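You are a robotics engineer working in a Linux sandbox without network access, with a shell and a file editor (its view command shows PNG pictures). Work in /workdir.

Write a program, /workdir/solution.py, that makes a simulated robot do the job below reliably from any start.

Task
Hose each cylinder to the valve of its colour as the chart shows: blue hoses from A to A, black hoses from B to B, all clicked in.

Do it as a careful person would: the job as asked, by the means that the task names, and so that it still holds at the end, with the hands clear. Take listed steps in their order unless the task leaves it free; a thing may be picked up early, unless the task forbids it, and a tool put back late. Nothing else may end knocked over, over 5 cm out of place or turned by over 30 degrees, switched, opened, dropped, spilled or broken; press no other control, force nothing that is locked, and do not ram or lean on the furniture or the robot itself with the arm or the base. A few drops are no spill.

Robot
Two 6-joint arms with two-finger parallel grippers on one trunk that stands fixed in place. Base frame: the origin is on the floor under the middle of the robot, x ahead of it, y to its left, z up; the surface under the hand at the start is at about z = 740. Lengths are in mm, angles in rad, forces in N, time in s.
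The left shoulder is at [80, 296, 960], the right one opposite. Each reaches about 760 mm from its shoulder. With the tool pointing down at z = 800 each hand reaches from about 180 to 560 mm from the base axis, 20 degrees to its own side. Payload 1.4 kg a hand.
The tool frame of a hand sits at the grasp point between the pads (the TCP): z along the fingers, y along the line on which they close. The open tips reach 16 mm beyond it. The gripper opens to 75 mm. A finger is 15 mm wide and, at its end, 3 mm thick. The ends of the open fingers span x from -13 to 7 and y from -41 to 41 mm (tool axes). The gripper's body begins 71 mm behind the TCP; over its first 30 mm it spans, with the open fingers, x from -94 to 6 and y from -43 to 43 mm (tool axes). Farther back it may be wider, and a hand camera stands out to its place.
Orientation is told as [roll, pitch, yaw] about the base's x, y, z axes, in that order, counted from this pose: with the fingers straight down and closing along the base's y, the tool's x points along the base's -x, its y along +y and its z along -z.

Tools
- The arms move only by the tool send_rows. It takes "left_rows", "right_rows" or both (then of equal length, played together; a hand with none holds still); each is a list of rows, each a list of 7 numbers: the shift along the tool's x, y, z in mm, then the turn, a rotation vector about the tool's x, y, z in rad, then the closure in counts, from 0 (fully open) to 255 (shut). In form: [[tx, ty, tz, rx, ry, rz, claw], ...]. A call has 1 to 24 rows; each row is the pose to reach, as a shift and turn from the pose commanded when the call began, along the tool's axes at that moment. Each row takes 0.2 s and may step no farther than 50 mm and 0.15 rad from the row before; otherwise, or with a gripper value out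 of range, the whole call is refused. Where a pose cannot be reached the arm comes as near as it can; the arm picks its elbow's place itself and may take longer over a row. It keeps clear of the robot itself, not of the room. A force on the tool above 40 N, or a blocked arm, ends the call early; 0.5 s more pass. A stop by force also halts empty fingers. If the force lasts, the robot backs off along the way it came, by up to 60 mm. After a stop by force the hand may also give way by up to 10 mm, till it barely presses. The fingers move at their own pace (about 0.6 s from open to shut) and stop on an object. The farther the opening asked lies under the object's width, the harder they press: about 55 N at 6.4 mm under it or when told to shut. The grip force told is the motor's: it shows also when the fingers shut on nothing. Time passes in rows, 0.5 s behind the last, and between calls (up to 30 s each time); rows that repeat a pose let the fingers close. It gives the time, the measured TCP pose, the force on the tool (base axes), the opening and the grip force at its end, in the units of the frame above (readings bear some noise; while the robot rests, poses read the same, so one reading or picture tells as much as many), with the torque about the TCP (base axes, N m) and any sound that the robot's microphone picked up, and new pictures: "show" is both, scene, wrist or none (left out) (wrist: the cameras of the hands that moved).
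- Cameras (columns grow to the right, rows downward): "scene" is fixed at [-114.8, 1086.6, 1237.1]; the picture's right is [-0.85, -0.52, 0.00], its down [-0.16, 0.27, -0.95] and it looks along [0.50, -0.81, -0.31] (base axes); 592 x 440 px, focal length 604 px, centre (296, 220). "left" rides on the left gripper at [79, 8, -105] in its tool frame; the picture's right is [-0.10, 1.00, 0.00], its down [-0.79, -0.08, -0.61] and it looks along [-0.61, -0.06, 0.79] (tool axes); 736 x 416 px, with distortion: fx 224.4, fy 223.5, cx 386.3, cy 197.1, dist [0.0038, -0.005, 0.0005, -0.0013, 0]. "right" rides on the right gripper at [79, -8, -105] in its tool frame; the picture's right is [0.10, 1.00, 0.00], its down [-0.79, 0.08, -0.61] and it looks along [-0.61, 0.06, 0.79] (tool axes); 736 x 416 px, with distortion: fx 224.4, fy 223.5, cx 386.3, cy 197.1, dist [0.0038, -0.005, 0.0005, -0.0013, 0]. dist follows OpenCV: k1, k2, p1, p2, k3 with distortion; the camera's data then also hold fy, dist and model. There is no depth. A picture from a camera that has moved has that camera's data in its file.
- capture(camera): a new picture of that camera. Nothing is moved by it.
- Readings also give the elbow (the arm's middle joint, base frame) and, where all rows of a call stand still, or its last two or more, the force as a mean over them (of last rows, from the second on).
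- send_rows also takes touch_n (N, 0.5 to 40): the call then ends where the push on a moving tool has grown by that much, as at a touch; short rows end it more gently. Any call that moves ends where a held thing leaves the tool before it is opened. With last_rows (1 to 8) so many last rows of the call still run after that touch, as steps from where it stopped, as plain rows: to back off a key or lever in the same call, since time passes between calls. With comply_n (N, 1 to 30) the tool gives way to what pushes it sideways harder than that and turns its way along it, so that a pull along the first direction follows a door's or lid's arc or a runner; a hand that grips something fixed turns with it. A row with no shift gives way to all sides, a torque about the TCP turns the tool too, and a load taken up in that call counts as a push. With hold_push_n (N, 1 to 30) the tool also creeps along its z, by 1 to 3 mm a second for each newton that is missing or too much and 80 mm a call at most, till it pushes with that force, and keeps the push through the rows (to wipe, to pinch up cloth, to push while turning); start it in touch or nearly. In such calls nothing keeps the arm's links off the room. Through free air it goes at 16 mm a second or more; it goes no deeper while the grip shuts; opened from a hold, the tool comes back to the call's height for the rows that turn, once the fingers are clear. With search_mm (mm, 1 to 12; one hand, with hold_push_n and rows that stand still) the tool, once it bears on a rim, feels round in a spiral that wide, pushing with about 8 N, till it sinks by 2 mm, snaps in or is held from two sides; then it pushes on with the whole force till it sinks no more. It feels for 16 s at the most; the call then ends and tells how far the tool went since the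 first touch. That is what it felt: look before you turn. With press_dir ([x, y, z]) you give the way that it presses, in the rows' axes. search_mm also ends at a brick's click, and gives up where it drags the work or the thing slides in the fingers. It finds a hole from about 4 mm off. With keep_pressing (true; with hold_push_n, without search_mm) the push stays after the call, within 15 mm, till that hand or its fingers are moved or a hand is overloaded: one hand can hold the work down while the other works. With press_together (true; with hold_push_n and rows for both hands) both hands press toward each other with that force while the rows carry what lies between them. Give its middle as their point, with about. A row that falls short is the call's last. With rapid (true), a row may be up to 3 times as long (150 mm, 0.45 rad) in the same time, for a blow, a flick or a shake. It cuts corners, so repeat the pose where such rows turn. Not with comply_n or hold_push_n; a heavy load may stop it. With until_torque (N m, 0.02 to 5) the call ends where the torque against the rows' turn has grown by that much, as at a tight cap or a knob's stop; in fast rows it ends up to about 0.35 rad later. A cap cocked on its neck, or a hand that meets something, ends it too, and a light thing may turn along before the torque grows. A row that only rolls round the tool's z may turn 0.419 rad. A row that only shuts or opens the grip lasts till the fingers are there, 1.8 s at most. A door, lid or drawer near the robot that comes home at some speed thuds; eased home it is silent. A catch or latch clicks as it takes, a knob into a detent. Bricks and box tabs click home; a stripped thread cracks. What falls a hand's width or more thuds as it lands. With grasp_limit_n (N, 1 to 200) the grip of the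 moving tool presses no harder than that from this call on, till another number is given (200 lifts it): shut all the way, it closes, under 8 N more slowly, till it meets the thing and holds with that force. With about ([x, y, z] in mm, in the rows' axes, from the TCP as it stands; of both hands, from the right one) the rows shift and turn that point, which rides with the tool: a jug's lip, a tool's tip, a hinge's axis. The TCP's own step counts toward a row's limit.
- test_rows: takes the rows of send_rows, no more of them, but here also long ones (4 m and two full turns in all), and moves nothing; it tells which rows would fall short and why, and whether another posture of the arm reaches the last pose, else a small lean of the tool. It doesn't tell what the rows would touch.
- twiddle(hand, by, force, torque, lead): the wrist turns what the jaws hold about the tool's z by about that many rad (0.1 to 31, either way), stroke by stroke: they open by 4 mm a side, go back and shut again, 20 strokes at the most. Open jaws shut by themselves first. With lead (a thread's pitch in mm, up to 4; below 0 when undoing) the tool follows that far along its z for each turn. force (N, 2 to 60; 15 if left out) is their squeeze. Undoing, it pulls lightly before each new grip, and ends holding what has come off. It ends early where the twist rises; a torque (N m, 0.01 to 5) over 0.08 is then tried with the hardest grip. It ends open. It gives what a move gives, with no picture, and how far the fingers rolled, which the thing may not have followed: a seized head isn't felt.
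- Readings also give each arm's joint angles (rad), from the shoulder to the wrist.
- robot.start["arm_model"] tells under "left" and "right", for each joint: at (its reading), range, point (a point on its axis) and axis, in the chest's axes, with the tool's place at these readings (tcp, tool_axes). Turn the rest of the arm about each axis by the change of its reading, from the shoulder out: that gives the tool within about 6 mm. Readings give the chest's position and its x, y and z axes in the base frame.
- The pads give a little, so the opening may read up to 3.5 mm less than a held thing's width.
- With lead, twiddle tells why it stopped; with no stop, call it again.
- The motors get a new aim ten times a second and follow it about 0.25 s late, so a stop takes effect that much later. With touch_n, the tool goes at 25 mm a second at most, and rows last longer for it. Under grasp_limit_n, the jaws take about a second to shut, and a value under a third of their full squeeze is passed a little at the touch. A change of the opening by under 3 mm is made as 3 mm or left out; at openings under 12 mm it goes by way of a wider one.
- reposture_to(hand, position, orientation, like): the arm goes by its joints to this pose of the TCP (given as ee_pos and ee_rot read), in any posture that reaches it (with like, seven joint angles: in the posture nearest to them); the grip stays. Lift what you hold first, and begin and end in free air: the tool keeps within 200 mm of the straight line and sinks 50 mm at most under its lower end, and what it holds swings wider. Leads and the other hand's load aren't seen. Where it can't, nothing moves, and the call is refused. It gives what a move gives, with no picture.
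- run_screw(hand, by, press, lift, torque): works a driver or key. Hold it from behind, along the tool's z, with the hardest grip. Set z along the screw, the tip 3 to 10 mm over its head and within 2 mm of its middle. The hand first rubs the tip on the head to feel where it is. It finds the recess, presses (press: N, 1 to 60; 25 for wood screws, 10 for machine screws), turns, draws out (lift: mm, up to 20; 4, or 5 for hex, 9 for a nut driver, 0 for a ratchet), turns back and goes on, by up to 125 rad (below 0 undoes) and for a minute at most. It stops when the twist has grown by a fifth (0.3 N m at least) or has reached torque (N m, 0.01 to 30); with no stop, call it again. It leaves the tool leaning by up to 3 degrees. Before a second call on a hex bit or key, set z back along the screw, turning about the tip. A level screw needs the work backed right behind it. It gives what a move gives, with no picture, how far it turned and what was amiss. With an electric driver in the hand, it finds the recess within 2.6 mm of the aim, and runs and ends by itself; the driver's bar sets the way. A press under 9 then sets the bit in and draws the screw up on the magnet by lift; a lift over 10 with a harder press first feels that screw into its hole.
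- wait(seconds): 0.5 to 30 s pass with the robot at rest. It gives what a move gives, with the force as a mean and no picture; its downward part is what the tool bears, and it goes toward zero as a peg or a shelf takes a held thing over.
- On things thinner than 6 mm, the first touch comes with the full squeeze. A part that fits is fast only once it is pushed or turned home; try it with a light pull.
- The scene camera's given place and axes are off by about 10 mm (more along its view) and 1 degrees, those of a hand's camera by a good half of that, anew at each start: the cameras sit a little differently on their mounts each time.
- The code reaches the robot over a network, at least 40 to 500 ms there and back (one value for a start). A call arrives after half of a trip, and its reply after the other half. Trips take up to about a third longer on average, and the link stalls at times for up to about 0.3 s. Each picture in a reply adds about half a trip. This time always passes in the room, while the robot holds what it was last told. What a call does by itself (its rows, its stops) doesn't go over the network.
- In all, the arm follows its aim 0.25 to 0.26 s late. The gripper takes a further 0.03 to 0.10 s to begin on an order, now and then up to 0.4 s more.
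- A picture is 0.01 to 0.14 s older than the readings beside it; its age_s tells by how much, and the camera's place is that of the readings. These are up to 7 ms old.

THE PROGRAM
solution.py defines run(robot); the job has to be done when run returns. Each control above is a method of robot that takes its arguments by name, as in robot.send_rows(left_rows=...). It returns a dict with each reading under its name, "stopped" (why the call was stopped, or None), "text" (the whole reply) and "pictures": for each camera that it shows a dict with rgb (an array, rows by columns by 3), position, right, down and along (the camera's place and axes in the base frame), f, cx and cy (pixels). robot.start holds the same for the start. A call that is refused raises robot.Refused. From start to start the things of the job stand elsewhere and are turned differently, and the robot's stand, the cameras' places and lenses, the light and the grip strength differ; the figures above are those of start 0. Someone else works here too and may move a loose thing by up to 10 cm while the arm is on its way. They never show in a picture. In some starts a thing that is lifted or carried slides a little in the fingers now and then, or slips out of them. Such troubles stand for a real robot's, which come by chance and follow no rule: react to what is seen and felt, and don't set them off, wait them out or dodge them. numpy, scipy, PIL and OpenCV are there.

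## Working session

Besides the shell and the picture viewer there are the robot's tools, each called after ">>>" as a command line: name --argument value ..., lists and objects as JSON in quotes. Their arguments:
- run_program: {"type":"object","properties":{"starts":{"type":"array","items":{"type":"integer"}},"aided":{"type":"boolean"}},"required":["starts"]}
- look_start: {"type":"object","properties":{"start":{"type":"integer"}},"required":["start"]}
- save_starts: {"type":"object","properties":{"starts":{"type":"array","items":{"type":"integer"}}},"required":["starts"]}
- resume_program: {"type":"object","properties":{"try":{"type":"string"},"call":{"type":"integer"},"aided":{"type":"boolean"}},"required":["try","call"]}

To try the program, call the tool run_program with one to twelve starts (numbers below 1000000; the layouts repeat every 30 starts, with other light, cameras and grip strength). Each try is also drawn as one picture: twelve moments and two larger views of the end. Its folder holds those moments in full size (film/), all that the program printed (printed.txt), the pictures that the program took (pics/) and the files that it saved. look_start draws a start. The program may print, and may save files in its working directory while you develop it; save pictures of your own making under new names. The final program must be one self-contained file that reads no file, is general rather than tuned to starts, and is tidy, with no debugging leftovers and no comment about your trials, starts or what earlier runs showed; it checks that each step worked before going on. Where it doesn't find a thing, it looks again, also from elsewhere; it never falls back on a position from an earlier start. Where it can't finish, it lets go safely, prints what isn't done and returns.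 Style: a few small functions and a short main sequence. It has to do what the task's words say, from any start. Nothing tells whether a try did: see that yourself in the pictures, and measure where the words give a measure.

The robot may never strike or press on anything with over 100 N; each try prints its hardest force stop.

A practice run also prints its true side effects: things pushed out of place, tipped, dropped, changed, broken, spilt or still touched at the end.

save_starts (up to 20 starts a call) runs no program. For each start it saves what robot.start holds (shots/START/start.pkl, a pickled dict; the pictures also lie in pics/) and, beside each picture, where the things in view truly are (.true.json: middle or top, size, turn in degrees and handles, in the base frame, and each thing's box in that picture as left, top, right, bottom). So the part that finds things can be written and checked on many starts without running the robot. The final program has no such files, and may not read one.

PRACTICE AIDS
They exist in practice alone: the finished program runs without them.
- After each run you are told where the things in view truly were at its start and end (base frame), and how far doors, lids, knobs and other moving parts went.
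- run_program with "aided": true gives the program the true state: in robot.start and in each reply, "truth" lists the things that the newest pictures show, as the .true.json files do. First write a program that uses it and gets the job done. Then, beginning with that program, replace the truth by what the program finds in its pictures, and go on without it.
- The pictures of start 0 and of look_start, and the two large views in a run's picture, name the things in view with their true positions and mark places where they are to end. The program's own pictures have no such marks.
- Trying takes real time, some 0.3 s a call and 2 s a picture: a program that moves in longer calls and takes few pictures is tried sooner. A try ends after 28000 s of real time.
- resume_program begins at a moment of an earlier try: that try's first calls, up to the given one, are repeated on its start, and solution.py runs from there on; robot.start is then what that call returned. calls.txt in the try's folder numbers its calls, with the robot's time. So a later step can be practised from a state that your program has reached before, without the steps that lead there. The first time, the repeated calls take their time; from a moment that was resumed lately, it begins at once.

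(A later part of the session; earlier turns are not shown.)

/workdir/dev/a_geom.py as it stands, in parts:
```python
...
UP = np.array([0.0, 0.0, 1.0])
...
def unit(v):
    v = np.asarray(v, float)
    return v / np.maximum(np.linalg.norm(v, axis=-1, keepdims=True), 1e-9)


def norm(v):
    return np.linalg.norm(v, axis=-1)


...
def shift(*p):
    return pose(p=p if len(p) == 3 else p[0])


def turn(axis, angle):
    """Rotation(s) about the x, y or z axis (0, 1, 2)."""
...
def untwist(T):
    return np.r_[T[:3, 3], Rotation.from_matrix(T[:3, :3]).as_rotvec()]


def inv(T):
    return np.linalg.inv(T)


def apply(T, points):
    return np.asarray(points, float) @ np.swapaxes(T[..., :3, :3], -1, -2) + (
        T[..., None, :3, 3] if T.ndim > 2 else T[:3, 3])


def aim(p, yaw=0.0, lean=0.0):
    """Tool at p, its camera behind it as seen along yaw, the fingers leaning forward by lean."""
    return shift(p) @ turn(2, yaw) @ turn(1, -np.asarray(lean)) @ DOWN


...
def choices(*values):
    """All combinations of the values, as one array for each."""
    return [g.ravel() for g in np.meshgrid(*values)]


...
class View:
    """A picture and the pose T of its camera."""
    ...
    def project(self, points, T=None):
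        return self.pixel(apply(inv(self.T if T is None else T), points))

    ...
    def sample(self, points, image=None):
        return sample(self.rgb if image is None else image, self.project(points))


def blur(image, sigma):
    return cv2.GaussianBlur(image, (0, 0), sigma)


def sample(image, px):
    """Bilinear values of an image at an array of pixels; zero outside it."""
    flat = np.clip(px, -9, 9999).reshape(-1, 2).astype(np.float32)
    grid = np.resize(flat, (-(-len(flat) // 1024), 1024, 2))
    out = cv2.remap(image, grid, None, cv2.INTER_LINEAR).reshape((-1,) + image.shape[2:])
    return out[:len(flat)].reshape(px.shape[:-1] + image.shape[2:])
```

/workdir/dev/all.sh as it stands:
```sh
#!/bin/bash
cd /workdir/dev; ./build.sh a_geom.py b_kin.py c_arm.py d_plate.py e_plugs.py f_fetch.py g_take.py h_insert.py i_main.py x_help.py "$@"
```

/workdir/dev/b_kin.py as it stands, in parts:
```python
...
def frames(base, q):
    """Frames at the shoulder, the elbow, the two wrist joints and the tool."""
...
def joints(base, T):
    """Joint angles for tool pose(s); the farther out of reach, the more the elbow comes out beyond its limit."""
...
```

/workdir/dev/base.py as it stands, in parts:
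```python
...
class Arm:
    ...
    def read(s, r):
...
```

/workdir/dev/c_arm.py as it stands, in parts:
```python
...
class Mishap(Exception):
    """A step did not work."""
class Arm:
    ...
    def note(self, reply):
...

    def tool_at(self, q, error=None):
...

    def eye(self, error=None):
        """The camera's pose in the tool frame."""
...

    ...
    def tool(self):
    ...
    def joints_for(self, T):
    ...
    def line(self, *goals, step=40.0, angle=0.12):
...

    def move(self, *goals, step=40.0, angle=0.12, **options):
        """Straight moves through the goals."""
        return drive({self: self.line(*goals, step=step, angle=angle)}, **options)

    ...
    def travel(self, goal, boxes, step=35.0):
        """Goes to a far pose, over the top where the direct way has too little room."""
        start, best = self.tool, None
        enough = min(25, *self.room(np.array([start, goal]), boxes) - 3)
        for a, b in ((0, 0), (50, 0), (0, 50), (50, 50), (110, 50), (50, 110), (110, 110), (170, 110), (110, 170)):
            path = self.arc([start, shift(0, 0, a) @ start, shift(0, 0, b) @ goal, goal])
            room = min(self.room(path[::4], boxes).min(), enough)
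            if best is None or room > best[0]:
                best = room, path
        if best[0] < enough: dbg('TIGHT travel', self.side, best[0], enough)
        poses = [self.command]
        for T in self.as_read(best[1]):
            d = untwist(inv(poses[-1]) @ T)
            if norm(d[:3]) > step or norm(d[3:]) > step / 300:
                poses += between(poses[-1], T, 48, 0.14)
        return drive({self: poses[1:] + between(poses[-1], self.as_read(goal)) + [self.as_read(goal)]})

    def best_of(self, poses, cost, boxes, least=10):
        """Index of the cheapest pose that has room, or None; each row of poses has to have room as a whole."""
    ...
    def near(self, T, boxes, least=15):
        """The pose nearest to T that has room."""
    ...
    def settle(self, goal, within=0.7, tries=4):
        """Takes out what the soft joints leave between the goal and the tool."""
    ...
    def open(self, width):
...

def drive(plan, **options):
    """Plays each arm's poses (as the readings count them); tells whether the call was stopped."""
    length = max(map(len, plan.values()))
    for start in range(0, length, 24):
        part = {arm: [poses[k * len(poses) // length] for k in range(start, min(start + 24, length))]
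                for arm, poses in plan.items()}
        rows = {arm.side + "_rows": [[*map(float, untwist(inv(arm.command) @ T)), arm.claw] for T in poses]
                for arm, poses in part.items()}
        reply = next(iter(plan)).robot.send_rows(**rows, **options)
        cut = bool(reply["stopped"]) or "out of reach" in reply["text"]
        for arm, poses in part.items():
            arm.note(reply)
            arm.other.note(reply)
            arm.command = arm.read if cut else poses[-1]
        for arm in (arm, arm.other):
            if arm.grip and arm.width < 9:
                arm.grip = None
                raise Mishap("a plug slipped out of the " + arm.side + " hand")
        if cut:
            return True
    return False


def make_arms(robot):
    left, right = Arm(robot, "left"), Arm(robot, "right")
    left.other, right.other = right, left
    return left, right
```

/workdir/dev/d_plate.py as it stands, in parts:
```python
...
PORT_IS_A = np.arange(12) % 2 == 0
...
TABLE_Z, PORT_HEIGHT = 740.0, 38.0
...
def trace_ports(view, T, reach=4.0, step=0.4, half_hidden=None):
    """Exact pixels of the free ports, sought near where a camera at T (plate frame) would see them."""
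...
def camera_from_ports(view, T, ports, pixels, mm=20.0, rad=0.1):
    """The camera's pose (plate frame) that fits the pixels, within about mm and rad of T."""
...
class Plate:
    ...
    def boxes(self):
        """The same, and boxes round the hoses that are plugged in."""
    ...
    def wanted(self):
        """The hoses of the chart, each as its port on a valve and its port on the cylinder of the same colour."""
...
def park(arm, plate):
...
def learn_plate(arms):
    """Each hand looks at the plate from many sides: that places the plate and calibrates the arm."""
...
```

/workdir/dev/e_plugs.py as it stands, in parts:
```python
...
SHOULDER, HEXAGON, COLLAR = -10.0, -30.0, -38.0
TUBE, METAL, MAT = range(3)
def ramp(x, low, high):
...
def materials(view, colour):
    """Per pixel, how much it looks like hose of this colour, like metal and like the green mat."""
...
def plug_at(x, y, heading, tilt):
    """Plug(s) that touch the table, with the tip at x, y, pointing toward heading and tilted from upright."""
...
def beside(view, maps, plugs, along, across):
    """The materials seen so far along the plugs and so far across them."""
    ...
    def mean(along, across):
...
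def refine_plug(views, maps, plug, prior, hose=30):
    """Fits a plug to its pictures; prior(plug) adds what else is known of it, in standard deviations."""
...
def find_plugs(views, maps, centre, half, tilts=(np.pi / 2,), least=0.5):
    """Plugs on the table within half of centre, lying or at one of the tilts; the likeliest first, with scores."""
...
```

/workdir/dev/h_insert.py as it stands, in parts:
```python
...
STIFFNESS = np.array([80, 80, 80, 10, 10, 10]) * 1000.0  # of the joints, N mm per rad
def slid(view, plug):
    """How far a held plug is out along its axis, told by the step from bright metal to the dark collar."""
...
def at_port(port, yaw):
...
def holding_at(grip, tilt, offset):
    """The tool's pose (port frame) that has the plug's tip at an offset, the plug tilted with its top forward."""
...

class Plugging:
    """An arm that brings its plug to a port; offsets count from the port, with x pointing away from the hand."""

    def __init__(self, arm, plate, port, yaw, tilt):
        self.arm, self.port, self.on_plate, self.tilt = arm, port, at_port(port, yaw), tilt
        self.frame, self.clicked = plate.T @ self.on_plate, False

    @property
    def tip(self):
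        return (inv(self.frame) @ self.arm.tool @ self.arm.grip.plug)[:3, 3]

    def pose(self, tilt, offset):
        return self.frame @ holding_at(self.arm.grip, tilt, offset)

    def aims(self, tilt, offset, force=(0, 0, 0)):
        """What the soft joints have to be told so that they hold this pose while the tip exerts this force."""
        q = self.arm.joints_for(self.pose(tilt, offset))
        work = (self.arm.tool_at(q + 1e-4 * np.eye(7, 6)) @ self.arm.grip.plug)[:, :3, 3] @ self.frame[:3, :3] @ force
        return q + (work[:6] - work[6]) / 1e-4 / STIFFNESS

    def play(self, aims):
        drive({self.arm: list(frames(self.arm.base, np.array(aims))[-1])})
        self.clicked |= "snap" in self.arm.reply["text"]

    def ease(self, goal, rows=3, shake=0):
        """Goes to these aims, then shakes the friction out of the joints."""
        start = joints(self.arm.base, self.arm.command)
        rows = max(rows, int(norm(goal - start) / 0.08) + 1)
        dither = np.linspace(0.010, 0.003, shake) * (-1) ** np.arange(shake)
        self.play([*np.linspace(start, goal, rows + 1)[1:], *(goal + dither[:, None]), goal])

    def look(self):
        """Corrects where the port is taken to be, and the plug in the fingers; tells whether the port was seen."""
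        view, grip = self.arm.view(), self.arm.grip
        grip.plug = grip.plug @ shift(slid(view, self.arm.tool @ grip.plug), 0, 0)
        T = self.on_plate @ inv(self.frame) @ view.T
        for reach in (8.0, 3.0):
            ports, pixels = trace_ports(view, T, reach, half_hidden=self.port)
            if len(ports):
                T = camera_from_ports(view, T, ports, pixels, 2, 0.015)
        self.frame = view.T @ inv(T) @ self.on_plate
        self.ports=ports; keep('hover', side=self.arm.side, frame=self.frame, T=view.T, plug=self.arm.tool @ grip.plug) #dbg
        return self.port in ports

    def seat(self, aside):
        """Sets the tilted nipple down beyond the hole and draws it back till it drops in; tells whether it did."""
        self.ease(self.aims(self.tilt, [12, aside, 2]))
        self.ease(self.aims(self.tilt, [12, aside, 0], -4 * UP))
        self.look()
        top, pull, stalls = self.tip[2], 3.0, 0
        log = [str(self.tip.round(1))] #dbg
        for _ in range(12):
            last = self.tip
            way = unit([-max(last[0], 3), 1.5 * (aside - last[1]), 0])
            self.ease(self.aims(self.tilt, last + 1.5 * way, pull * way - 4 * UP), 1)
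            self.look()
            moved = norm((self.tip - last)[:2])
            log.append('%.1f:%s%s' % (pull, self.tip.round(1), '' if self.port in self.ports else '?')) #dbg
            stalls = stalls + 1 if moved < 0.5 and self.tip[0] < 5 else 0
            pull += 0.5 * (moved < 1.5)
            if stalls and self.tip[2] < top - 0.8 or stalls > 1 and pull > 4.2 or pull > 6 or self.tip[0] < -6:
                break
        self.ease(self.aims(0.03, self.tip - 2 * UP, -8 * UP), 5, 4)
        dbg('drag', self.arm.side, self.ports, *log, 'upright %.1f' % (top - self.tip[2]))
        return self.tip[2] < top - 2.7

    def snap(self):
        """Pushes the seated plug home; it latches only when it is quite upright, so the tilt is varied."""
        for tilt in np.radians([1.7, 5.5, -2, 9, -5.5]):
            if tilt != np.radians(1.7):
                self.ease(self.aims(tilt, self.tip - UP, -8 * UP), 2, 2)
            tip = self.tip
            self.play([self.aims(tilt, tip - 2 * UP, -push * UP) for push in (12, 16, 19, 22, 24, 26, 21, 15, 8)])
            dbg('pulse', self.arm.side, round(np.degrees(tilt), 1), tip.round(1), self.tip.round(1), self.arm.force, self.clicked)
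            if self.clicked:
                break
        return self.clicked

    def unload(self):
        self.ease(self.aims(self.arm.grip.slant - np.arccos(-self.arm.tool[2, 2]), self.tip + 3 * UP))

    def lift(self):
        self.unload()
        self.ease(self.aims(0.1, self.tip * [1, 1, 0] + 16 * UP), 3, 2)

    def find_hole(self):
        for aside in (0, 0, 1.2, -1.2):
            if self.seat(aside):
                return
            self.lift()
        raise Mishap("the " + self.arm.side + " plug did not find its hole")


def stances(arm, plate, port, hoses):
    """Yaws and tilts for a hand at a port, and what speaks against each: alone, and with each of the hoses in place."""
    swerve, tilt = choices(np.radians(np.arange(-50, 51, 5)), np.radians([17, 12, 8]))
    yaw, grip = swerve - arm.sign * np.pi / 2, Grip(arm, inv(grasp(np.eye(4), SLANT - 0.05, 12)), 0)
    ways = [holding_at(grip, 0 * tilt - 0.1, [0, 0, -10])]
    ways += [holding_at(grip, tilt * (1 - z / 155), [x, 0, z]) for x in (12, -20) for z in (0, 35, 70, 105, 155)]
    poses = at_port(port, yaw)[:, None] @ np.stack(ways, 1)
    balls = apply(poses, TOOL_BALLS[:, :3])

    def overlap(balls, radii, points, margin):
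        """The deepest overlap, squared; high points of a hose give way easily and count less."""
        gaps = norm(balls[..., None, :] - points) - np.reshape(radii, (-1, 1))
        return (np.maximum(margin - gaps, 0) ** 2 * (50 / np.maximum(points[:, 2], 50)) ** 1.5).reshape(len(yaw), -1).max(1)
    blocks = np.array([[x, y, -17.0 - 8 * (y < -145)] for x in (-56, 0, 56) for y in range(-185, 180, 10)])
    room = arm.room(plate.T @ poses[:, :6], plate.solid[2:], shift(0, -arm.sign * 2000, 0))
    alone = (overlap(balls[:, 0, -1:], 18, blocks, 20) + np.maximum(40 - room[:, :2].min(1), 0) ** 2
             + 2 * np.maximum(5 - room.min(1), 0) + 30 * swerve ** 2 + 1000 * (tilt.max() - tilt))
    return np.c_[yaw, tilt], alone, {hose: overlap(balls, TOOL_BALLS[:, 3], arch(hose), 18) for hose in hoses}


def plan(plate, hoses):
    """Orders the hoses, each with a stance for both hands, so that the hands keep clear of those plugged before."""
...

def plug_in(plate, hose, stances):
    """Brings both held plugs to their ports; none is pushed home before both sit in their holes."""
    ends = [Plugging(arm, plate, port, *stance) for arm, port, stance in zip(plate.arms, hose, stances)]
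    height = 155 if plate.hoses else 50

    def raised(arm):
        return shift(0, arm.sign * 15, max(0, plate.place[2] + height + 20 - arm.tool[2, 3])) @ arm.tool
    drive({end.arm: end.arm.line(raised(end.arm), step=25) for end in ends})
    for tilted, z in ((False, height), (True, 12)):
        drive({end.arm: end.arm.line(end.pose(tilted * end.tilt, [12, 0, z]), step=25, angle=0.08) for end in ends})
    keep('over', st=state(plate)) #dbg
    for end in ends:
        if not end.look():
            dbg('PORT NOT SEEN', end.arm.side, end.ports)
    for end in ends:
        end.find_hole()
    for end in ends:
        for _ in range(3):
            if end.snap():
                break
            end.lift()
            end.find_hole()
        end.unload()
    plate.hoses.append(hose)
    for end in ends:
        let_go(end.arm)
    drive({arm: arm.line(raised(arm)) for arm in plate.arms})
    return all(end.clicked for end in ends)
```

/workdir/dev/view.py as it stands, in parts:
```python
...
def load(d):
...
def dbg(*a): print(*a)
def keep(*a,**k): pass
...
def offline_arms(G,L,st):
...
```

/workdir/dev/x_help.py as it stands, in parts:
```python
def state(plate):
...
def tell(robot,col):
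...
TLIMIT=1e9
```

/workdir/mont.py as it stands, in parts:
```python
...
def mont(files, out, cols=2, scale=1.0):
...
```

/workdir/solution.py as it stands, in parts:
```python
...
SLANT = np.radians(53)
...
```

```bash
cd /workdir/dev; cp f_fetch.py old_fetch.txt; cp h_insert.py old_insert.txt; cat > f_fetch.py <<'E'


# ---------------------------------------------------------------- fetching a hose from the table

PICK_SLANT = np.radians(53)


class Grip:
    """A plug between the fingers: its pose in the tool frame, and the side to which its hose bends."""

    def __init__(self, arm, plug, bend):
        self.plug, self.bend = plug, bend
        self.plug[1, 3] = arm.middle

    @property
    def slant(self):
        """The angle between the plug and the fingers."""
        return np.arctan2(self.plug[0, 0], self.plug[2, 0])


def grasp(plug, slant, depth, along=-24.0, roll=0.0):
    """Tool pose(s) with the camera on the nipple's side and the plug's axis so deep past the TCP."""
    return plug @ turn(0, roll) @ shift(along, 0, 0) @ aim([0, 0, 0], np.pi, slant - np.pi / 2) @ shift(0, 0, -depth)


def heading_of(plug):
    return np.arctan2(plug[1, 0], plug[0, 0])


def level(heading):
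    return np.stack([np.cos(heading), np.sin(heading), 0 * heading], -1)


def trace_hose(view, tube, plug, steps=32):
    """Follows a lying hose from its plug round the bend: points 7 mm apart, and its heading at each."""
    turns = np.arange(-4, 5) * 0.09
    points, headings = apply(plug, [[[COLLAR, 0, -3.5]]]), np.full((1, 1), heading_of(plug) + np.pi)
    scores = np.zeros(1)
    for k in range(steps):
        ahead = headings[:, -1:] + turns
        spots = points[:, -1:] + 7 * level(ahead)
        gain = scores[:, None] + view.sample(spots, tube) - (8 if k < 14 else 1.5) * turns ** 2
        old, new = np.unravel_index(np.argsort(-gain, None)[:400], gain.shape)
        points, headings = np.c_["1", points[old], spots[old, new, None]], np.c_[headings[old], ahead[old, new]]
        scores = gain[old, new]
    return points[0], headings[0]


def clutter(view, maps, plug):
    """Square millimetres of other things where the fingers come down beside a lying plug."""
    across = np.outer([-1, 1], np.arange(12, 21, 2))
    return 4 * ramp(1 - beside(view, maps, plug, *choices(np.arange(-60, -19, 2), across))[:, MAT], 0.3, 0.7).sum()


class Lying:
    """A hose on the table, traced in a picture from one of its plugs."""

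    def __init__(self, view, maps, plug):
        tube = blur(maps[..., TUBE], 1.0)
        self.plug, self.clutter = plug, clutter(view, maps, plug)
        self.points, self.headings = trace_hose(view, tube, plug)
        turned = self.headings[-1] - self.headings[0]
        self.bend, self.seen = np.sign(turned), view.sample(self.points, tube) > 0.4
        self.whole = abs(turned) > 1.9 and self.seen.mean() > 0.85
        sides = self.points + np.reshape([-17, -13, -9, 9, 13, 17], (6, 1, 1)) * level(self.headings + np.pi / 2)
        self.alone = view.sample(sides, maps[..., MAT]).min(0) > 0.5
        self.cost = plug[0, 3] + 2 * min(self.clutter, 100) + 300 * (1 - self.alone.mean())


def pick_poses(plug):
    """Poses to look at a lying plug closely, to hover over it and to grip it."""
    return np.stack([grasp(plug @ shift(back, 0, up), PICK_SLANT, 16.5, -19) for back, up in ((-55, 22), (0, 22), (0, 0))], -3)


def pick_room(arm, plate, plug):
    return arm.room(pick_poses(plug), plate.boxes[1:]).min(-1)


def pick(arm, plate, colour, hose):
    """Takes a lying plug after a close look at it."""
    look = pick_poses(hose.plug)[0]
    arm.open(23)
    arm.travel(arm.near(shift(50 * UP) @ look, plate.boxes, 5), plate.boxes)
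    arm.move(look)
    view = arm.view()
    maps = materials(view, colour)
    found = find_plugs([view], [maps], apply(hose.plug, [-34, 0, 0]), 20, least=0.6)
    found = [refine_plug([view], [maps], plug, flat_on_table) for _, plug in found if plug[:3, 0] @ hose.plug[:3, 0] > 0.8]
    plug = min(found, key=lambda plug: norm(plug[:3, 3] - hose.plug[:3, 3]), default=None)
    if plug is None or pick_room(arm, plate, plug) < 2:
        raise Mishap("the plug was not where it had been seen")
    _, over, down = pick_poses(plug)
    arm.move(over)
    arm.settle(over, 1.0)
    arm.move(shift(-5 * UP) @ down, step=8)
    arm.open(0)
    miss = (arm.tool - down)[:3, 3]
    dbg('pick', arm.side, plug[:3, 3].round(), 'clutter %.0f' % clutter(view, maps, plug), 'miss', miss.round(1), arm.width, arm.force)
    if not (12.5 < arm.width < 15.5 and miss[2] < 1.5):
        raise Mishap("the fingers missed the lying plug")
    arm.grip = Grip(arm, inv(down) @ plug, hose.bend)
    arm.move(*(arm.near(shift(z * UP) @ down, plate.boxes, 5) for z in (60, 170)), step=15)


def free_places(arm, plate, looks, bend):
    """Poses for the plug of a hose to be laid anew: on bare mat and easy to pick, the best first."""
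    x, y, heading = choices(np.arange(210, 380, 30), np.arange(60, 400, 40), (1.5, 1.8, 2.1))
    plugs = plug_at(x, arm.sign * y, -arm.sign * heading, np.pi / 2)
    along, across = choices(np.arange(-215, 16, 5), np.arange(-30, 96, 5))
    area = apply(plugs, np.c_[along, -bend * across, 0 * along - 5])
    taken = np.max([view.sample(area, maps[..., MAT]) for view, maps in looks], 0) < 0.5
    room = np.min([pick_room(arm, plate, plugs @ turn(2, off)) for off in (-0.3, 0.3)], 0)
    cost = taken @ np.where(along > -90, 3, 1) + 10 * np.maximum(15 - room, 0) + abs(y - 250) / 4
    return plugs[np.argsort(cost)[:12]]


def plan_drag(arm, plate, looks, hose, tried):
    """Poses to pinch a lying hose, to lead it to a free place and to put it down there; None if it is out of reach."""
    k, flip, lean = choices(np.arange(2, len(hose.points) - 1), (0, np.pi), np.arange(-3, 7) * 0.15)
    low = np.c_[hose.points[k, :2], TABLE_Z + 16 * np.cos(lean) + 3 * abs(np.sin(lean))]
    pinch, crowded = aim(low, hose.headings[k] + flip, lean), ~(hose.alone[k - 1] & hose.alone[k] & hose.alone[k + 1])
    cost = 2 * abs(k - 24) + 20 * abs(lean) + 100 * crowded + 300 * ~hose.seen[k] + 100 * failures(low, tried)
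    for place in free_places(arm, plate, looks, hose.bend):
        down = place @ inv(hose.plug) @ pinch
        lead = shift(60 * place[:3, 0] + 40 * UP) @ down
        poses = np.stack([shift(12 * UP) @ pinch, shift(40 * UP) @ pinch, lead, shift(12 * UP) @ down], 1)
        best = arm.best_of(poses, cost, plate.boxes, 4)
        if best is not None and cost[best] < 300:
            return pinch[best], lead[best], down[best]
    return None


def drag(arm, plate, pinch, lead, down):
    """Lays a hose anew."""
    arm.open(25)
    arm.travel(shift(40 * UP) @ pinch, plate.boxes)
    arm.move(shift(15 * UP) @ pinch)
    arm.settle(shift(15 * UP) @ pinch, 1.0)
    arm.move(shift(-2.5 * UP) @ pinch, step=6)
    arm.open(0)
    dbg('pinch', arm.side, pinch[:3, 3].round(), (arm.tool - pinch)[:3, 3].round(1), arm.width, arm.force, 'to', down[:3, 3].round())
    if arm.width < 2.5:
        raise Mishap("the fingers missed the hose")
    arm.move(shift(40 * UP) @ pinch, step=15)
    arm.travel(lead, plate.boxes, 25)
    arm.move(shift(8 * UP) @ down, step=15)
    arm.open(25)
    arm.move(arm.near(shift(50 * UP) @ arm.tool, plate.boxes, 5))


def failures(points, tried):
    """How often the fingers have already gone to these points."""
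    return sum(norm((points - spot)[..., :2]) < 12 for spot in tried)


def survey(arm, plate, colour, looks, x, y, lean):
    """Adds a look at the table from over a spot; tells the hoses that show in it from a plug to the bend."""
    arm.travel(arm.near(aim([x, y, 950], arm.heading([x, y]) / 2, lean), plate.boxes), plate.boxes)
    view = arm.view()
    maps = materials(view, colour)
    looks.append((view, maps))
    found = find_plugs([view], [maps], view.T[:3, 3] + [150, 0, 0], 280, least=0.66)
    hoses = [Lying(view, maps, refine_plug([view], [maps], plug, flat_on_table)) for _, plug in found]
    for h in hoses: dbg('  plug', h.plug[:3, 3].round(), round(np.degrees(heading_of(h.plug))), 'clutter %.0f seen %.2f alone %.2f turn %.0f' % (h.clutter, h.seen.mean(), h.alone.mean(), np.degrees(h.headings[-1] - h.headings[0])), h.whole, 'room %.0f' % pick_room(arm, plate, h.plug))
    return [hose for hose in hoses if hose.whole]


def fetch(plate, colour, tried):
    """Ends with a hose of this colour hanging from one hand by a plug, or laid anew where that can be done."""
    own = plate.arms[colour != "blue"]
    for arm in (own, own.other):
        s, looks, hoses = arm.sign, [], []
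        y = plate.place[1] * 0.6 + s * 320
        park(arm.other, plate)
        arm.open(75)
        for k, spot in enumerate(((260, y, 0), (370, y, 0), (470, y, 0.25), (260, s * 80, 0), (330, y + s * 170, 0.1),
                                  (500, y - s * 90, 0.5), (490, y + s * 100, 0.45), (260, y + s * 90, -0.25))):
            hoses = sorted(hoses + survey(arm, plate, colour, looks, *spot), key=lambda hose: hose.cost)
            for hose in hoses:
                if (hose.clutter < 30 and (k > 1 or hose.alone.mean() > 0.9) and not failures(hose.plug[:3, 3], tried)
                        and pick_room(arm, plate, hose.plug) > 8):
                    tried.append(hose.plug[:3, 3])
                    return pick(arm, plate, colour, hose)
            for hose in hoses if k > 1 else ():
                poses = plan_drag(arm, plate, looks, hose, tried)
                if poses:
                    tried.append(poses[0][:3, 3])
                    return drag(arm, plate, *poses)
    raise Mishap("no " + colour + " hose was found within reach")
E
cat > g_take.py <<'E'


# ---------------------------------------------------------------- getting both ends into the hands

TAKE_SLANT, TAKE_DEPTH = np.radians(57), 11.0  # at less slant the gripper's body would push the hose away
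STANDING_TILT = np.radians(11)  # of the free plug, whose top the hose draws toward the holding hand


def stand(arm, plate):
    """Stands the free plug of the held hose on its nipple in front of the plate; tells about where it is."""
    s, side = arm.sign, -arm.sign * arm.grip.bend
    spot = np.array([plate.place[0] - 150 - 30 * side, 0, TABLE_Z])

    def holding(y, z):
        return aim(spot + [62 * side, s * y, z], -s * np.pi / 2, arm.grip.slant)
    if s * arm.tool[1, 3] > 150:
        arm.travel(arm.near(holding(300 + max(0, s * plate.place[1]), 200), plate.boxes), plate.boxes, 25)
    arm.travel(arm.near(holding(30, 165), plate.boxes, 0), plate.boxes, 15)
    arm.robot.wait(seconds=1.5)
    arm.move(holding(30, 90), holding(50, 60), step=8)
    return spot


def find_standing(arm, plate, colour, spot):
    """Measures the plug that stands near a spot from three sides."""
    arm.open(75)
    views = []
    for yaw in (-0.55, 0.55, 0):
        T = shift(spot) @ turn(2, yaw - arm.sign * np.pi / 2) @ aim([-75, 0, 125], 0, 0.3)
        arm.travel(arm.near(T, plate.boxes, 8), plate.boxes)
        keep('look',st=state(plate),side=arm.side,what='stand',spot=spot) #dbg
        views.append(arm.view())
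    maps = [materials(view, colour) for view in views]
    found = find_plugs(views, maps, spot, 45, np.radians([5, 15, 25, 35]), 0.65)
    dbg('  standing', [(round(f[0], 2), f[1][:3, 3].round().tolist()) for f in found[:3]]); tell(arm.robot, colour)

    def prior(plug):
        lifted = plug[2, 3] - plug_at(0, 0, 0, np.arccos(np.clip(-plug[2, 0], -1, 1)))[2, 3]
        return [lifted / 0.6, (arm.sign * plug[1, 0] - STANDING_TILT) / 0.01]
    for _, plug in found[:1]:
        plug = refine_plug(views, maps, refine_plug(views, maps, plug, prior, 40), prior, 40)
        if abs(prior(plug)[0]) < 6 and norm((plug - arm.other.tool)[:2, 3]) > 50:
            return plug
    raise Mishap("the free plug was not seen standing")


def take(arm, plate, colour, spot):
    """Grips the standing plug from the side."""
    plug = find_standing(arm, plate, colour, spot)
    at = grasp(plug, TAKE_SLANT, TAKE_DEPTH, roll=np.arange(0, 6.28, 0.1))
    poses = np.stack([at @ shift(15, 0, -35), at], 1)
    best = arm.best_of(poses, 100 * norm(at[:, :2, 1] - [arm.sign, 0]), plate.solid, 0)
    if best is None:
        raise Mishap("the free plug is out of reach")
    before, at = poses[best]
    arm.open(32)
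    arm.travel(before, plate.solid, 25)
    arm.settle(before, 1.5)
    arm.move(at, step=8)
    arm.settle(at, 1.5, 2)
    plug = inv(arm.tool) @ plug
    arm.open(0)
    dbg('take', arm.side, (arm.tool @ plug)[:3, 3].round(1), 'axis', (arm.tool @ plug)[:3, 0], 'miss', untwist(inv(at) @ arm.tool).round(2), arm.width)
    if not 11.3 < arm.width < 16.5:
        let_go(arm)
        raise Mishap("the fingers missed the free plug")
    arm.grip = Grip(arm, plug, -arm.other.grip.bend)


def let_go(arm):
    arm.grip = None
    arm.open(28)
    arm.move(arm.tool @ shift(0, 0, -25), shift(60 * UP) @ arm.tool @ shift(0, 0, -25), step=15)


def put_down(arm, plate):
    """Lays the held hose on the table in front of the plate."""
    s = arm.sign
    place = plug_at(plate.place[0] - 170 - 30 * s * arm.grip.bend, s * 150, -s * 1.7, np.pi / 2)
    down = place @ inv(arm.grip.plug)
    arm.travel(arm.near(shift(0, s * 140, 190) @ down, plate.boxes, 5), plate.boxes, 20)
    arm.move(shift(0, s * 50, 50) @ down, shift(8 * UP) @ down, step=15)
    let_go(arm)
E
python3 - <<'E'
s=open('h_insert.py').read()
a=s.index('class Plugging'); b=s.index('def stances')
s=s[:a]+'''class Plugging:
    """An arm that brings its plug to a port; offsets count from the port, with x pointing away from the hand."""

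    def __init__(self, arm, plate, port, yaw, lean):
        self.arm, self.port, self.on_plate, self.tilt = arm, port, at_port(port, yaw), arm.grip.slant - lean
        self.frame, self.upright, self.clicked = plate.T @ self.on_plate, 0.025, False

    @property
    def plug(self):
        return self.arm.tool @ self.arm.grip.plug

    @property
    def tip(self):
        return (inv(self.frame) @ self.plug)[:3, 3]

    def pose(self, tilt, offset):
        return self.frame @ holding_at(self.arm.grip, tilt, offset)

    def aims(self, tilt, offset, force=(0, 0, 0)):
        """What the soft joints have to be told so that they hold this pose while the tip exerts this force."""
        q = self.arm.joints_for(self.pose(tilt, offset))
        work = (self.arm.tool_at(q + 1e-4 * np.eye(7, 6)) @ self.arm.grip.plug)[:, :3, 3] @ self.frame[:3, :3] @ force
        return q + (work[:6] - work[6]) / 1e-4 / STIFFNESS

    def play(self, aims):
        drive({self.arm: list(frames(self.arm.base, np.array(aims))[-1])})
        self.clicked |= "snap" in self.arm.reply["text"]

    def ease(self, goal, rows=3, shake=0):
        """Goes to these aims, then shakes the friction out of the joints."""
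        start = joints(self.arm.base, self.arm.command)
        rows = max(rows, int(norm(goal - start) / 0.08) + 1)
        dither = np.linspace(0.010, 0.003, shake) * (-1) ** np.arange(shake)
        self.play([*np.linspace(start, goal, rows + 1)[1:], *(goal + dither[:, None]), goal])

    def look(self):
        """Corrects where the port is taken to be, and the plug in the fingers."""
        view = self.arm.view()
        self.arm.grip.plug = self.arm.grip.plug @ shift(slid(view, self.plug), 0, 0)
        T = self.on_plate @ inv(self.frame) @ view.T
        for reach in (8.0, 3.0):
            ports, pixels = trace_ports(view, T, reach, half_hidden=self.port)
            if len(ports):
                T = camera_from_ports(view, T, ports, pixels, 2, 0.015)
        self.frame = view.T @ inv(T) @ self.on_plate
        self.ports=ports; keep('hover', side=self.arm.side, frame=self.frame, T=view.T, plug=self.plug) #dbg

    def seat(self, aside):
        """Sets the tilted nipple down beyond the hole and draws it back till it drops in; tells whether it did."""
        self.ease(self.aims(self.tilt, [12, aside, 10]))
        self.look()
        if self.port not in self.ports: dbg('PORT NOT SEEN', self.arm.side, self.ports)
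        self.ease(self.aims(self.tilt, [12, aside, 2]))
        self.ease(self.aims(self.tilt, [12, aside, 0], -4 * UP))
        self.look()
        top, landed, pull, stalls = self.tip[2], self.plug[2, 3], 3.0, 0
        log = [str(self.tip.round(1))] #dbg
        for _ in range(14):
            last = self.tip
            way = unit([-max(last[0], 3), 1.5 * (aside - last[1]), 0])
            self.ease(self.aims(self.tilt, last + 1.5 * way, pull * way - 4 * UP), 1)
            self.look()
            moved = norm((self.tip - last)[:2])
            log.append('%.1f:%s%s' % (pull, self.tip.round(1), '' if self.port in self.ports else '?')) #dbg
            stalls = stalls + 1 if moved < 0.5 and self.tip[0] < 5 else 0
            pull += 0.5 * (moved < 1.5)
            if stalls and self.tip[2] < top - 0.8 or stalls > 1 and pull > 4.2 or pull > 6 or self.tip[0] < -7.5:
                break
        self.ease(self.aims(self.upright, self.tip - 2 * UP, -8 * UP), 5, 4)
        dbg('drag', self.arm.side, round(np.degrees(self.arm.grip.slant)), len(self.ports), *log, 'upright %.1f' % (landed - self.plug[2, 3]))
        return self.plug[2, 3] < landed - 1.8

    def find_hole(self):
        for aside in (0, 0, 1.2, -1.2):
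            if self.seat(aside):
                return True
            self.lift()
        return False

    def snap(self):
        """Pushes the seated plug; it latches only when quite upright, so the tilt follows the way that it sinks."""
        depths, step = {}, 0
        while len(depths) < 4 and not self.clicked:
            tilt = self.upright + 0.06 * step
            if depths:
                self.ease(self.aims(tilt, self.tip - UP, -8 * UP), 2, 2)
            tip = self.tip
            self.play([self.aims(tilt, tip - 2 * UP, -push * UP) for push in (12, 16, 19, 22, 24, 26, 21, 15, 8)])
            dbg('pulse', self.arm.side, round(np.degrees(tilt), 1), tip.round(1), self.tip.round(1), self.arm.force, self.clicked)
            depths[step] = self.tip[2]
            best = min(depths, key=depths.get)
            step = min((s for s in range(-4, 5) if s not in depths), key=lambda s: abs(s - best))
        self.upright += 0.06 * min(depths, key=depths.get, default=0)
        return self.clicked

    def push_home(self, rounds):
        """Tells whether the seated plug clicked in; between the rounds it is lifted out and seated anew."""
        for k in range(rounds):
            if k:
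                self.lift()
            if (k == 0 or self.find_hole()) and self.snap():
                break
        return self.clicked

    def unload(self):
        self.ease(self.aims(self.arm.grip.slant - np.arccos(-self.arm.tool[2, 2]), self.tip + 3 * UP))

    def lift(self):
        self.unload()
        self.ease(self.aims(0.1, self.tip * [1, 1, 0] + 16 * UP), 3, 2)


'''+s[b:]
s=s.replace('''    """Yaws and tilts for a hand''','''    """Yaws and leans for a hand''')
s=s.replace('''    swerve, tilt = choices(np.radians(np.arange(-50, 51, 5)), np.radians([17, 12, 8]))
    yaw, grip = swerve - arm.sign * np.pi / 2, Grip(arm, inv(grasp(np.eye(4), SLANT - 0.05, 12)), 0)
    ways = [holding_at(grip, 0 * tilt - 0.1, [0, 0, -10])]''','''    swerve, lean = choices(np.radians(np.arange(-50, 51, 5)), np.radians([36, 40, 43]))
    yaw, tilt = swerve - arm.sign * np.pi / 2, TAKE_SLANT - lean
    grip = Grip(arm, inv(grasp(np.eye(4), TAKE_SLANT, TAKE_DEPTH)), 0)
    ways = [holding_at(grip, 0 * tilt - 0.03, [0, 0, -10])]''')
s=s.replace('return np.c_[yaw, tilt], alone','return np.c_[yaw, lean], alone')
a=s.index('def plug_in')
s=s[:a]+'''def raised(arm, z):
    return shift(0, arm.sign * 15, max(0, z - arm.tool[2, 3])) @ arm.tool


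def plug_in(plate, hose, stances):
    """Brings both held plugs to their ports; none is pushed home before both sit in their holes."""
    ends = [Plugging(arm, plate, port, *stance) for arm, port, stance in zip(plate.arms, hose, stances)]
    first, second = sorted(ends, key=lambda end: -end.arm.grip.slant)
    height = 155 if plate.hoses else 50
    front = [raised(end.arm, plate.place[2] + height + 20) for end in ends]
    over = [end.pose(0, [12, 0, height]) for end in ends]

    def go(*goals):
        for poses in goals:
            drive({end.arm: end.arm.line(T, step=25, angle=0.08) for end, T in zip(ends, poses)})
    go(front, over, [end.pose(end.tilt, [12, 0, 14]) for end in ends])
    keep('over', st=state(plate)) #dbg
    failed = next((end for end in (first, second) if not end.find_hole()), None)
    if failed or not first.push_home(2):
        for end in ends:
            end.lift()
        go(over, front)
        let_go((failed or first).arm)
        raise Mishap("a plug did not go into its port")
    plate.hoses.append(hose)
    for end in (first, second):
        if not end.clicked:
            end.push_home(5)
        end.unload()
        let_go(end.arm)
    return second.clicked
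'''
open('h_insert.py','w').write(s)
s=open('c_arm.py').read()
a=s.index('def drive'); b=s.index('def make_arms')
s=s[:a]+'''def drive(plan):
    """Plays each arm's poses, as the readings count them."""
    length, robot = max(map(len, plan.values())), next(iter(plan)).robot
    for start in range(0, length, 24):
        part = {arm: [poses[k * len(poses) // length] for k in range(start, min(start + 24, length))]
                for arm, poses in plan.items()}
        rows = {arm.side + "_rows": [[*map(float, untwist(inv(arm.command) @ T)), arm.claw] for T in poses]
                for arm, poses in part.items()}
        try:
            reply = robot.send_rows(**rows)
        except robot.Refused as refusal:
            raise Mishap("a move was refused: " + str(refusal))
        cut = reply["stopped"] or "out of reach" in reply["text"]
        for arm, poses in part.items():
            arm.note(reply)
            arm.other.note(reply)
            arm.command = arm.read if cut else poses[-1]
        for arm in (arm, arm.other):
            if arm.grip and arm.width < 9:
                arm.grip = None
                raise Mishap("a plug slipped out of the " + arm.side + " hand")
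        if reply["stopped"]:
            raise Mishap("a move was stopped: " + reply["stopped"])
        if cut:
            return


'''+s[b:]
s=s.replace('''step=40.0, angle=0.12, **options):
        """Straight moves through the goals."""
        return drive({self: self.line(*goals, step=step, angle=angle)}, **options)''','''step=40.0):
        """Straight moves through the goals."""
        drive({self: self.line(*goals, step=step)})''').replace('return drive({self: poses[1:]','drive({self: poses[1:]')
open('c_arm.py','w').write(s)
E
cat > i_main.py <<'E'


# ---------------------------------------------------------------- the job

def attempt(step, *arguments):
    """Runs a step that may fail."""
    try:
        return step(*arguments)
    except Mishap as mishap:
        print("Mishap:", mishap)
        dbg('MISHAP', mishap)
        return mishap


def rise(arm, plate):
    """Lifts a hand clear of the hoses; it keeps a plug that it holds well, and nothing else."""
    if not arm.grip and arm.claw > 200:
        arm.open(25)
    z = plate.place[2] + (250 if arm.grip and arm.tool[0, 3] > plate.place[0] - 80 else 170)
    if arm.tool[2, 3] < z - 30:
        arm.move(arm.near(raised(arm, z), plate.solid, 0), step=25)


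def regrip(holder, plate, colour, misses):
    """Gets the free plug into the other hand; where that keeps failing, the hose is laid down to be picked anew."""
    park(holder.other, plate)
    if misses > 2:
        return put_down(holder, plate)
    take(holder.other, plate, colour, stand(holder, plate))


def connect(plate, hose, stances):
    """Fits one hose, going on from whatever the hands hold after a mishap; tells whether it clicked in."""
    colour, tried, misses, outcome = "blue" if PORT_IS_A[hose[0]] else "black", [], 0, None
    for _ in range(24):
        holders = [arm for arm in plate.arms if arm.grip]
        misses = misses + 1 if len(holders) == 1 else 0
        keep('step', st=state(plate)); dbg('STEP', hose, colour, [a.side for a in holders]) #dbg
        if len(holders) == 2:
            outcome = attempt(plug_in, plate, hose, stances)
        elif holders:
            outcome = attempt(regrip, holders[0], plate, colour, misses)
        else:
            outcome = attempt(fetch, plate, colour, tried)
        for arm in plate.arms if outcome is not None else ():
            if hose in plate.hoses:
                arm.grip = None
            attempt(rise, arm, plate)
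        if hose in plate.hoses:
            return outcome is True
        if robot_time() > TLIMIT: raise TimeoutError #dbg
    for arm in plate.arms:
        if arm.grip:
            attempt(put_down if not arm.other.grip else lambda arm, _: let_go(arm), arm, plate)
    return False


def run(robot):
    plate = learn_plate(make_arms(robot))
    keep('cal', st=state(plate)); dbg('plate', plate.place, plate.rms, len(plate.sightings), [round(float(a.middle),1) for a in plate.arms]) #dbg
    for hose, stances in plan(plate, plate.wanted()):
        ok = connect(plate, hose, stances)
        dbg('DONE', hose, ok)
    for arm in plate.arms:
        park(arm, plate)
E
echo 'def robot_time(): return REC[0].t' >> x_help.py
cat > t42.py <<'E'
# offline: survey logic on the saved survey pictures of a run
from view import *
import time
G={'dbg':dbg,'keep':keep}
for f in 'a_geom b_kin c_arm d_plate e_plugs f_fetch'.split(): exec(open(f+'.py').read(),G)
globals().update(G)
def setup(d):
    L=load(d); st=[r for r in L if r.get('tag')=='cal'][0]['st']; arms=offline_arms(G,L,st)
    plate=Plate(arms); plate.place=st['place']; return L,arms,plate
def view_at(L,arms,n):
    r=[r for r in L if r['n']==n and r.get('pictures')][0]; side=list(r['pictures'])[0]
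    last=[x for x in L if x['n']<n and x.get('call') in('send_rows','wait')][-1]
    for a in arms: a.note(last)
    arm=arms[side=='right']; return arm,View(r['pictures'][side],arm.tool@arm.eye())
if __name__=='__main__':
    L,arms,plate=setup(sys.argv[1]); col=sys.argv[2]; looks=[]; hoses=[]; ims=[]
    for n in map(int,sys.argv[3].split(',')):
        arm,v=view_at(L,arms,n); m=materials(v,col); looks.append((v,m)); im=np.ascontiguousarray(np.uint8(v.rgb)[...,::-1]); ims.append(im)
        for sc,p in find_plugs([v],[m],v.T[:3,3]+[150,0,0],280,least=0.66):
            h=Lying(v,m,refine_plug([v],[m],p,flat_on_table))
            print(n,h.plug[:3,3].round(),round(np.degrees(heading_of(h.plug))),'clutter %.0f seen %.2f alone %.2f turn %.0f'%(h.clutter,h.seen.mean(),h.alone.mean(),np.degrees(h.headings[-1]-h.headings[0])),h.whole,'room %.0f'%pick_room(arm,plate,h.plug))
            if h.whole:
                hoses.append(h)
                for q,a in zip(v.project(h.points),h.alone): cv2.circle(im,tuple(np.int32(q)),1,(0,255,255) if a else (0,0,255),-1)
    for h in sorted(hoses,key=lambda h:h.cost)[:1]:
        t=time.time(); P=plan_drag(arm,plate,looks,h,[]); pl=free_places(arm,plate,looks,h.bend)[0]
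        print('drag',h.plug[:3,3].round(),P and [p[:3,3].round() for p in P],pl[:3,3],np.degrees(heading_of(pl)),time.time()-t)
        if P:
            M=P[2]@inv(P[0])
            for (v,m),im in zip(looks,ims):
                for q in v.project(apply(M,h.points)): cv2.circle(im,tuple(np.int32(q)),1,(255,0,255),-1)
                cv2.circle(im,tuple(np.int32(v.project(apply(P[0],[0,0,13])))),6,(255,0,255),1)
    mont(ims,'/workdir/v/m.png',2)
E
python3 t42.py 041_start42 blue 46,48,50; grep -n 'plug \[' ../runs/041_start39/notes.txt | head -8 | cut -c1-120
```

```text
46 [392. 438. 747.] -120 clutter 100 seen 0.55 alone 0.06 turn -5 False room -200
46 [352. 460. 747.] -115 clutter 0 seen 0.21 alone 0.09 turn -5 False room -119
46 [598. 390. 747.] -68 clutter 0 seen 1.00 alone 0.12 turn -170 True room -70
46 [460. 411. 747.] -91 clutter 260 seen 0.52 alone 0.00 turn 10 False room -73
46 [494. 422. 747.] -48 clutter 291 seen 0.48 alone 0.30 turn -5 False room 76
48 [393. 437. 747.] -120 clutter 51 seen 1.00 alone 0.61 turn 175 True room -199
48 [352. 458. 747.] -115 clutter 0 seen 1.00 alone 0.64 turn -175 True room -117
48 [602. 389. 747.] -65 clutter 0 seen 0.55 alone 0.36 turn -5 False room -38
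48 [658. 414. 747.] -65 clutter 0 seen 0.55 alone 0.06 turn 5 False room -228
48 [461. 410. 747.] -85 clutter 244 seen 1.00 alone 0.21 turn 175 True room -17
48 [496. 423. 747.] -42 clutter 273 seen 1.00 alone 0.33 turn -119 True room 50
50 [606. 391. 747.] -65 clutter 0 seen 1.00 alone 0.88 turn -165 True room -44
50 [663. 417. 747.] -65 clutter 0 seen 1.00 alone 0.64 turn 170 True room -250
50 [464. 411. 747.] -83 clutter 240 seen 0.73 alone 0.24 turn 26 False room 1
50 [499. 425. 747.] -43 clutter 241 seen 0.36 alone 0.03 turn -5 False room 51
drag [352. 458. 747.] [array([462., 615., 756.]), array([332., 337., 796.]), array([345., 396., 756.])] [270.  220.  746.8] -103.13240312354819 0.16541290283203125
5:[49 85s]   plug [ 423. -313.  747.] 91 score 0.8 free 1.00 seen 0.74 turn 62
6:[49 85s]   plug [ 496. -232.  747.] 89 score 0.72 free 1.00 seen 0.37 turn -21
7:[49 85s]   plug [ 436. -232.  747.] 87 score 0.72 free 1.00 seen 0.59 turn 41
8:[49 85s]   plug [ 363. -312.  747.] 86 score 0.72 free 1.00 seen 0.46 turn 150
12:[62 106s]   plug [ 434. -233.  747.] 92 score 0.8 free 1.00 seen 0.49 turn 10
13:[62 106s]   plug [ 428. -311.  747.] 92 score 0.75 free 1.00 seen 0.68 turn 41
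14:[62 106s]   plug [ 363. -312.  747.] 88 score 0.72 free 1.00 seen 0.45 turn 144
15:[62 106s]   plug [ 497. -233.  747.] 89 score 0.68 free 1.00 seen 0.35 turn 0
```

View /workdir/v/m.png

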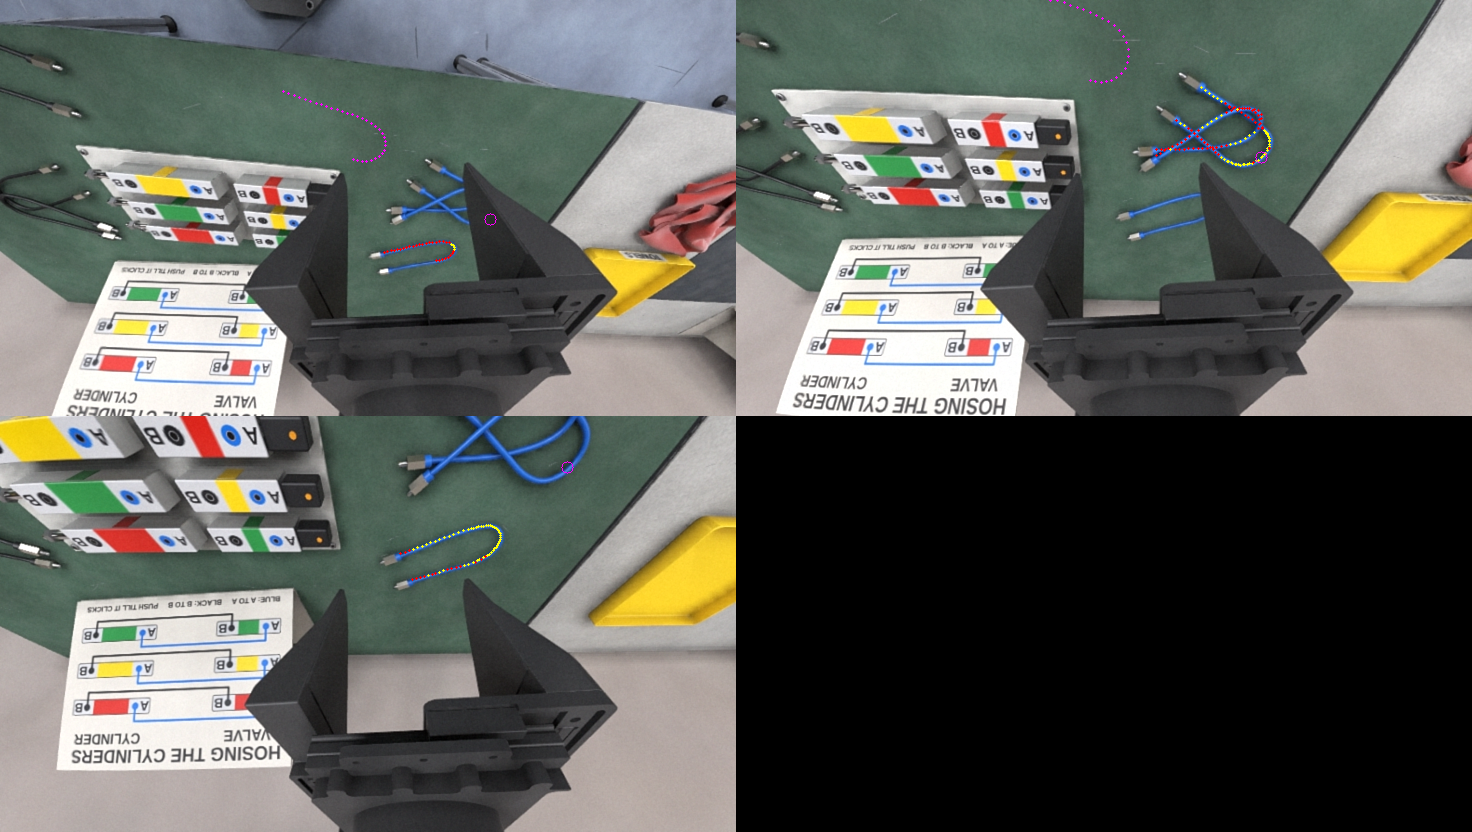

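```bash
cd /workdir/dev; python3 - <<'E'
s=open('f_fetch.py').read()
s=s.replace('''        sides = self.points + np.reshape([-17, -13, -9, 9, 13, 17], (6, 1, 1)) * level(self.headings + np.pi / 2)
        self.alone = view.sample(sides, maps[..., MAT]).min(0) > 0.5
''','''        gaps = np.outer([-1, 1], 5 + norm(plug[:3, 3] - view.T[:3, 3]) / 50 + np.array([0, 4, 8])).reshape(6, 1, 1)
        self.alone = view.sample(self.points + gaps * level(self.headings + np.pi / 2), maps[..., MAT]).min(0) > 0.35
''')
open('f_fetch.py','w').write(s)
s=open('t42.py').read()
s=s.replace('''            if h.whole:
                hoses.append(h)
''','''            if h.whole: hoses.append(h)
            if 1:
''').replace("(0,255,255) if a else (0,0,255),-1)","(255,255,0) if not h.whole else (0,255,255) if a else (0,0,255),-1)").replace("ims.append(im)\n","ims.append(im); len(sys.argv)>4 and ims.append(np.uint8(m*255))\n")
open('t42.py','w').write(s)
E
python3 t42.py 041_start39 black 49 1;  cp ../v/m.png ../v/m1.png; python3 t42.py 041_start36 black 49 1; python3 -c "
import cv2,numpy as np
cv2.imwrite('/workdir/v/m.png',np.vstack([cv2.imread('/workdir/v/m1.png'),cv2.imread('/workdir/v/m.png')]))"
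```

```text
49 [ 423. -313.  747.] 91 clutter 0 seen 0.85 alone 0.33 turn 41 False room 69
49 [ 496. -232.  747.] 89 clutter 0 seen 0.24 alone 0.82 turn -15 False room 79
49 [ 436. -232.  747.] 87 clutter 0 seen 0.73 alone 0.64 turn 31 False room 79
49 [ 363. -312.  747.] 86 clutter 0 seen 0.70 alone 0.91 turn 150 False room 112
49 [ 399. -225.  747.] 79 clutter 0 seen 1.00 alone 0.64 turn 93 False room 105
49 [ 459. -235.  747.] 79 clutter 0 seen 1.00 alone 0.55 turn 57 False room 106
49 [ 364. -221.  747.] 75 clutter 0 seen 1.00 alone 1.00 turn -170 True room 98
49 [ 304. -206.  747.] 76 clutter 0 seen 1.00 alone 1.00 turn 175 True room 53
49 [ 609. -250.  747.] 98 clutter 0 seen 0.39 alone 0.67 turn -10 False room -314
49 [ 550. -260.  747.] 100 clutter 0 seen 0.45 alone 0.55 turn 31 False room -155
drag [ 304. -206.  747.] [array([ 295., -395.,  756.]), array([ 335., -470.,  796.]), array([ 366., -522.,  756.])] [ 240.  -380.   746.8] 120.32113697747289 0.12594223022460938
```

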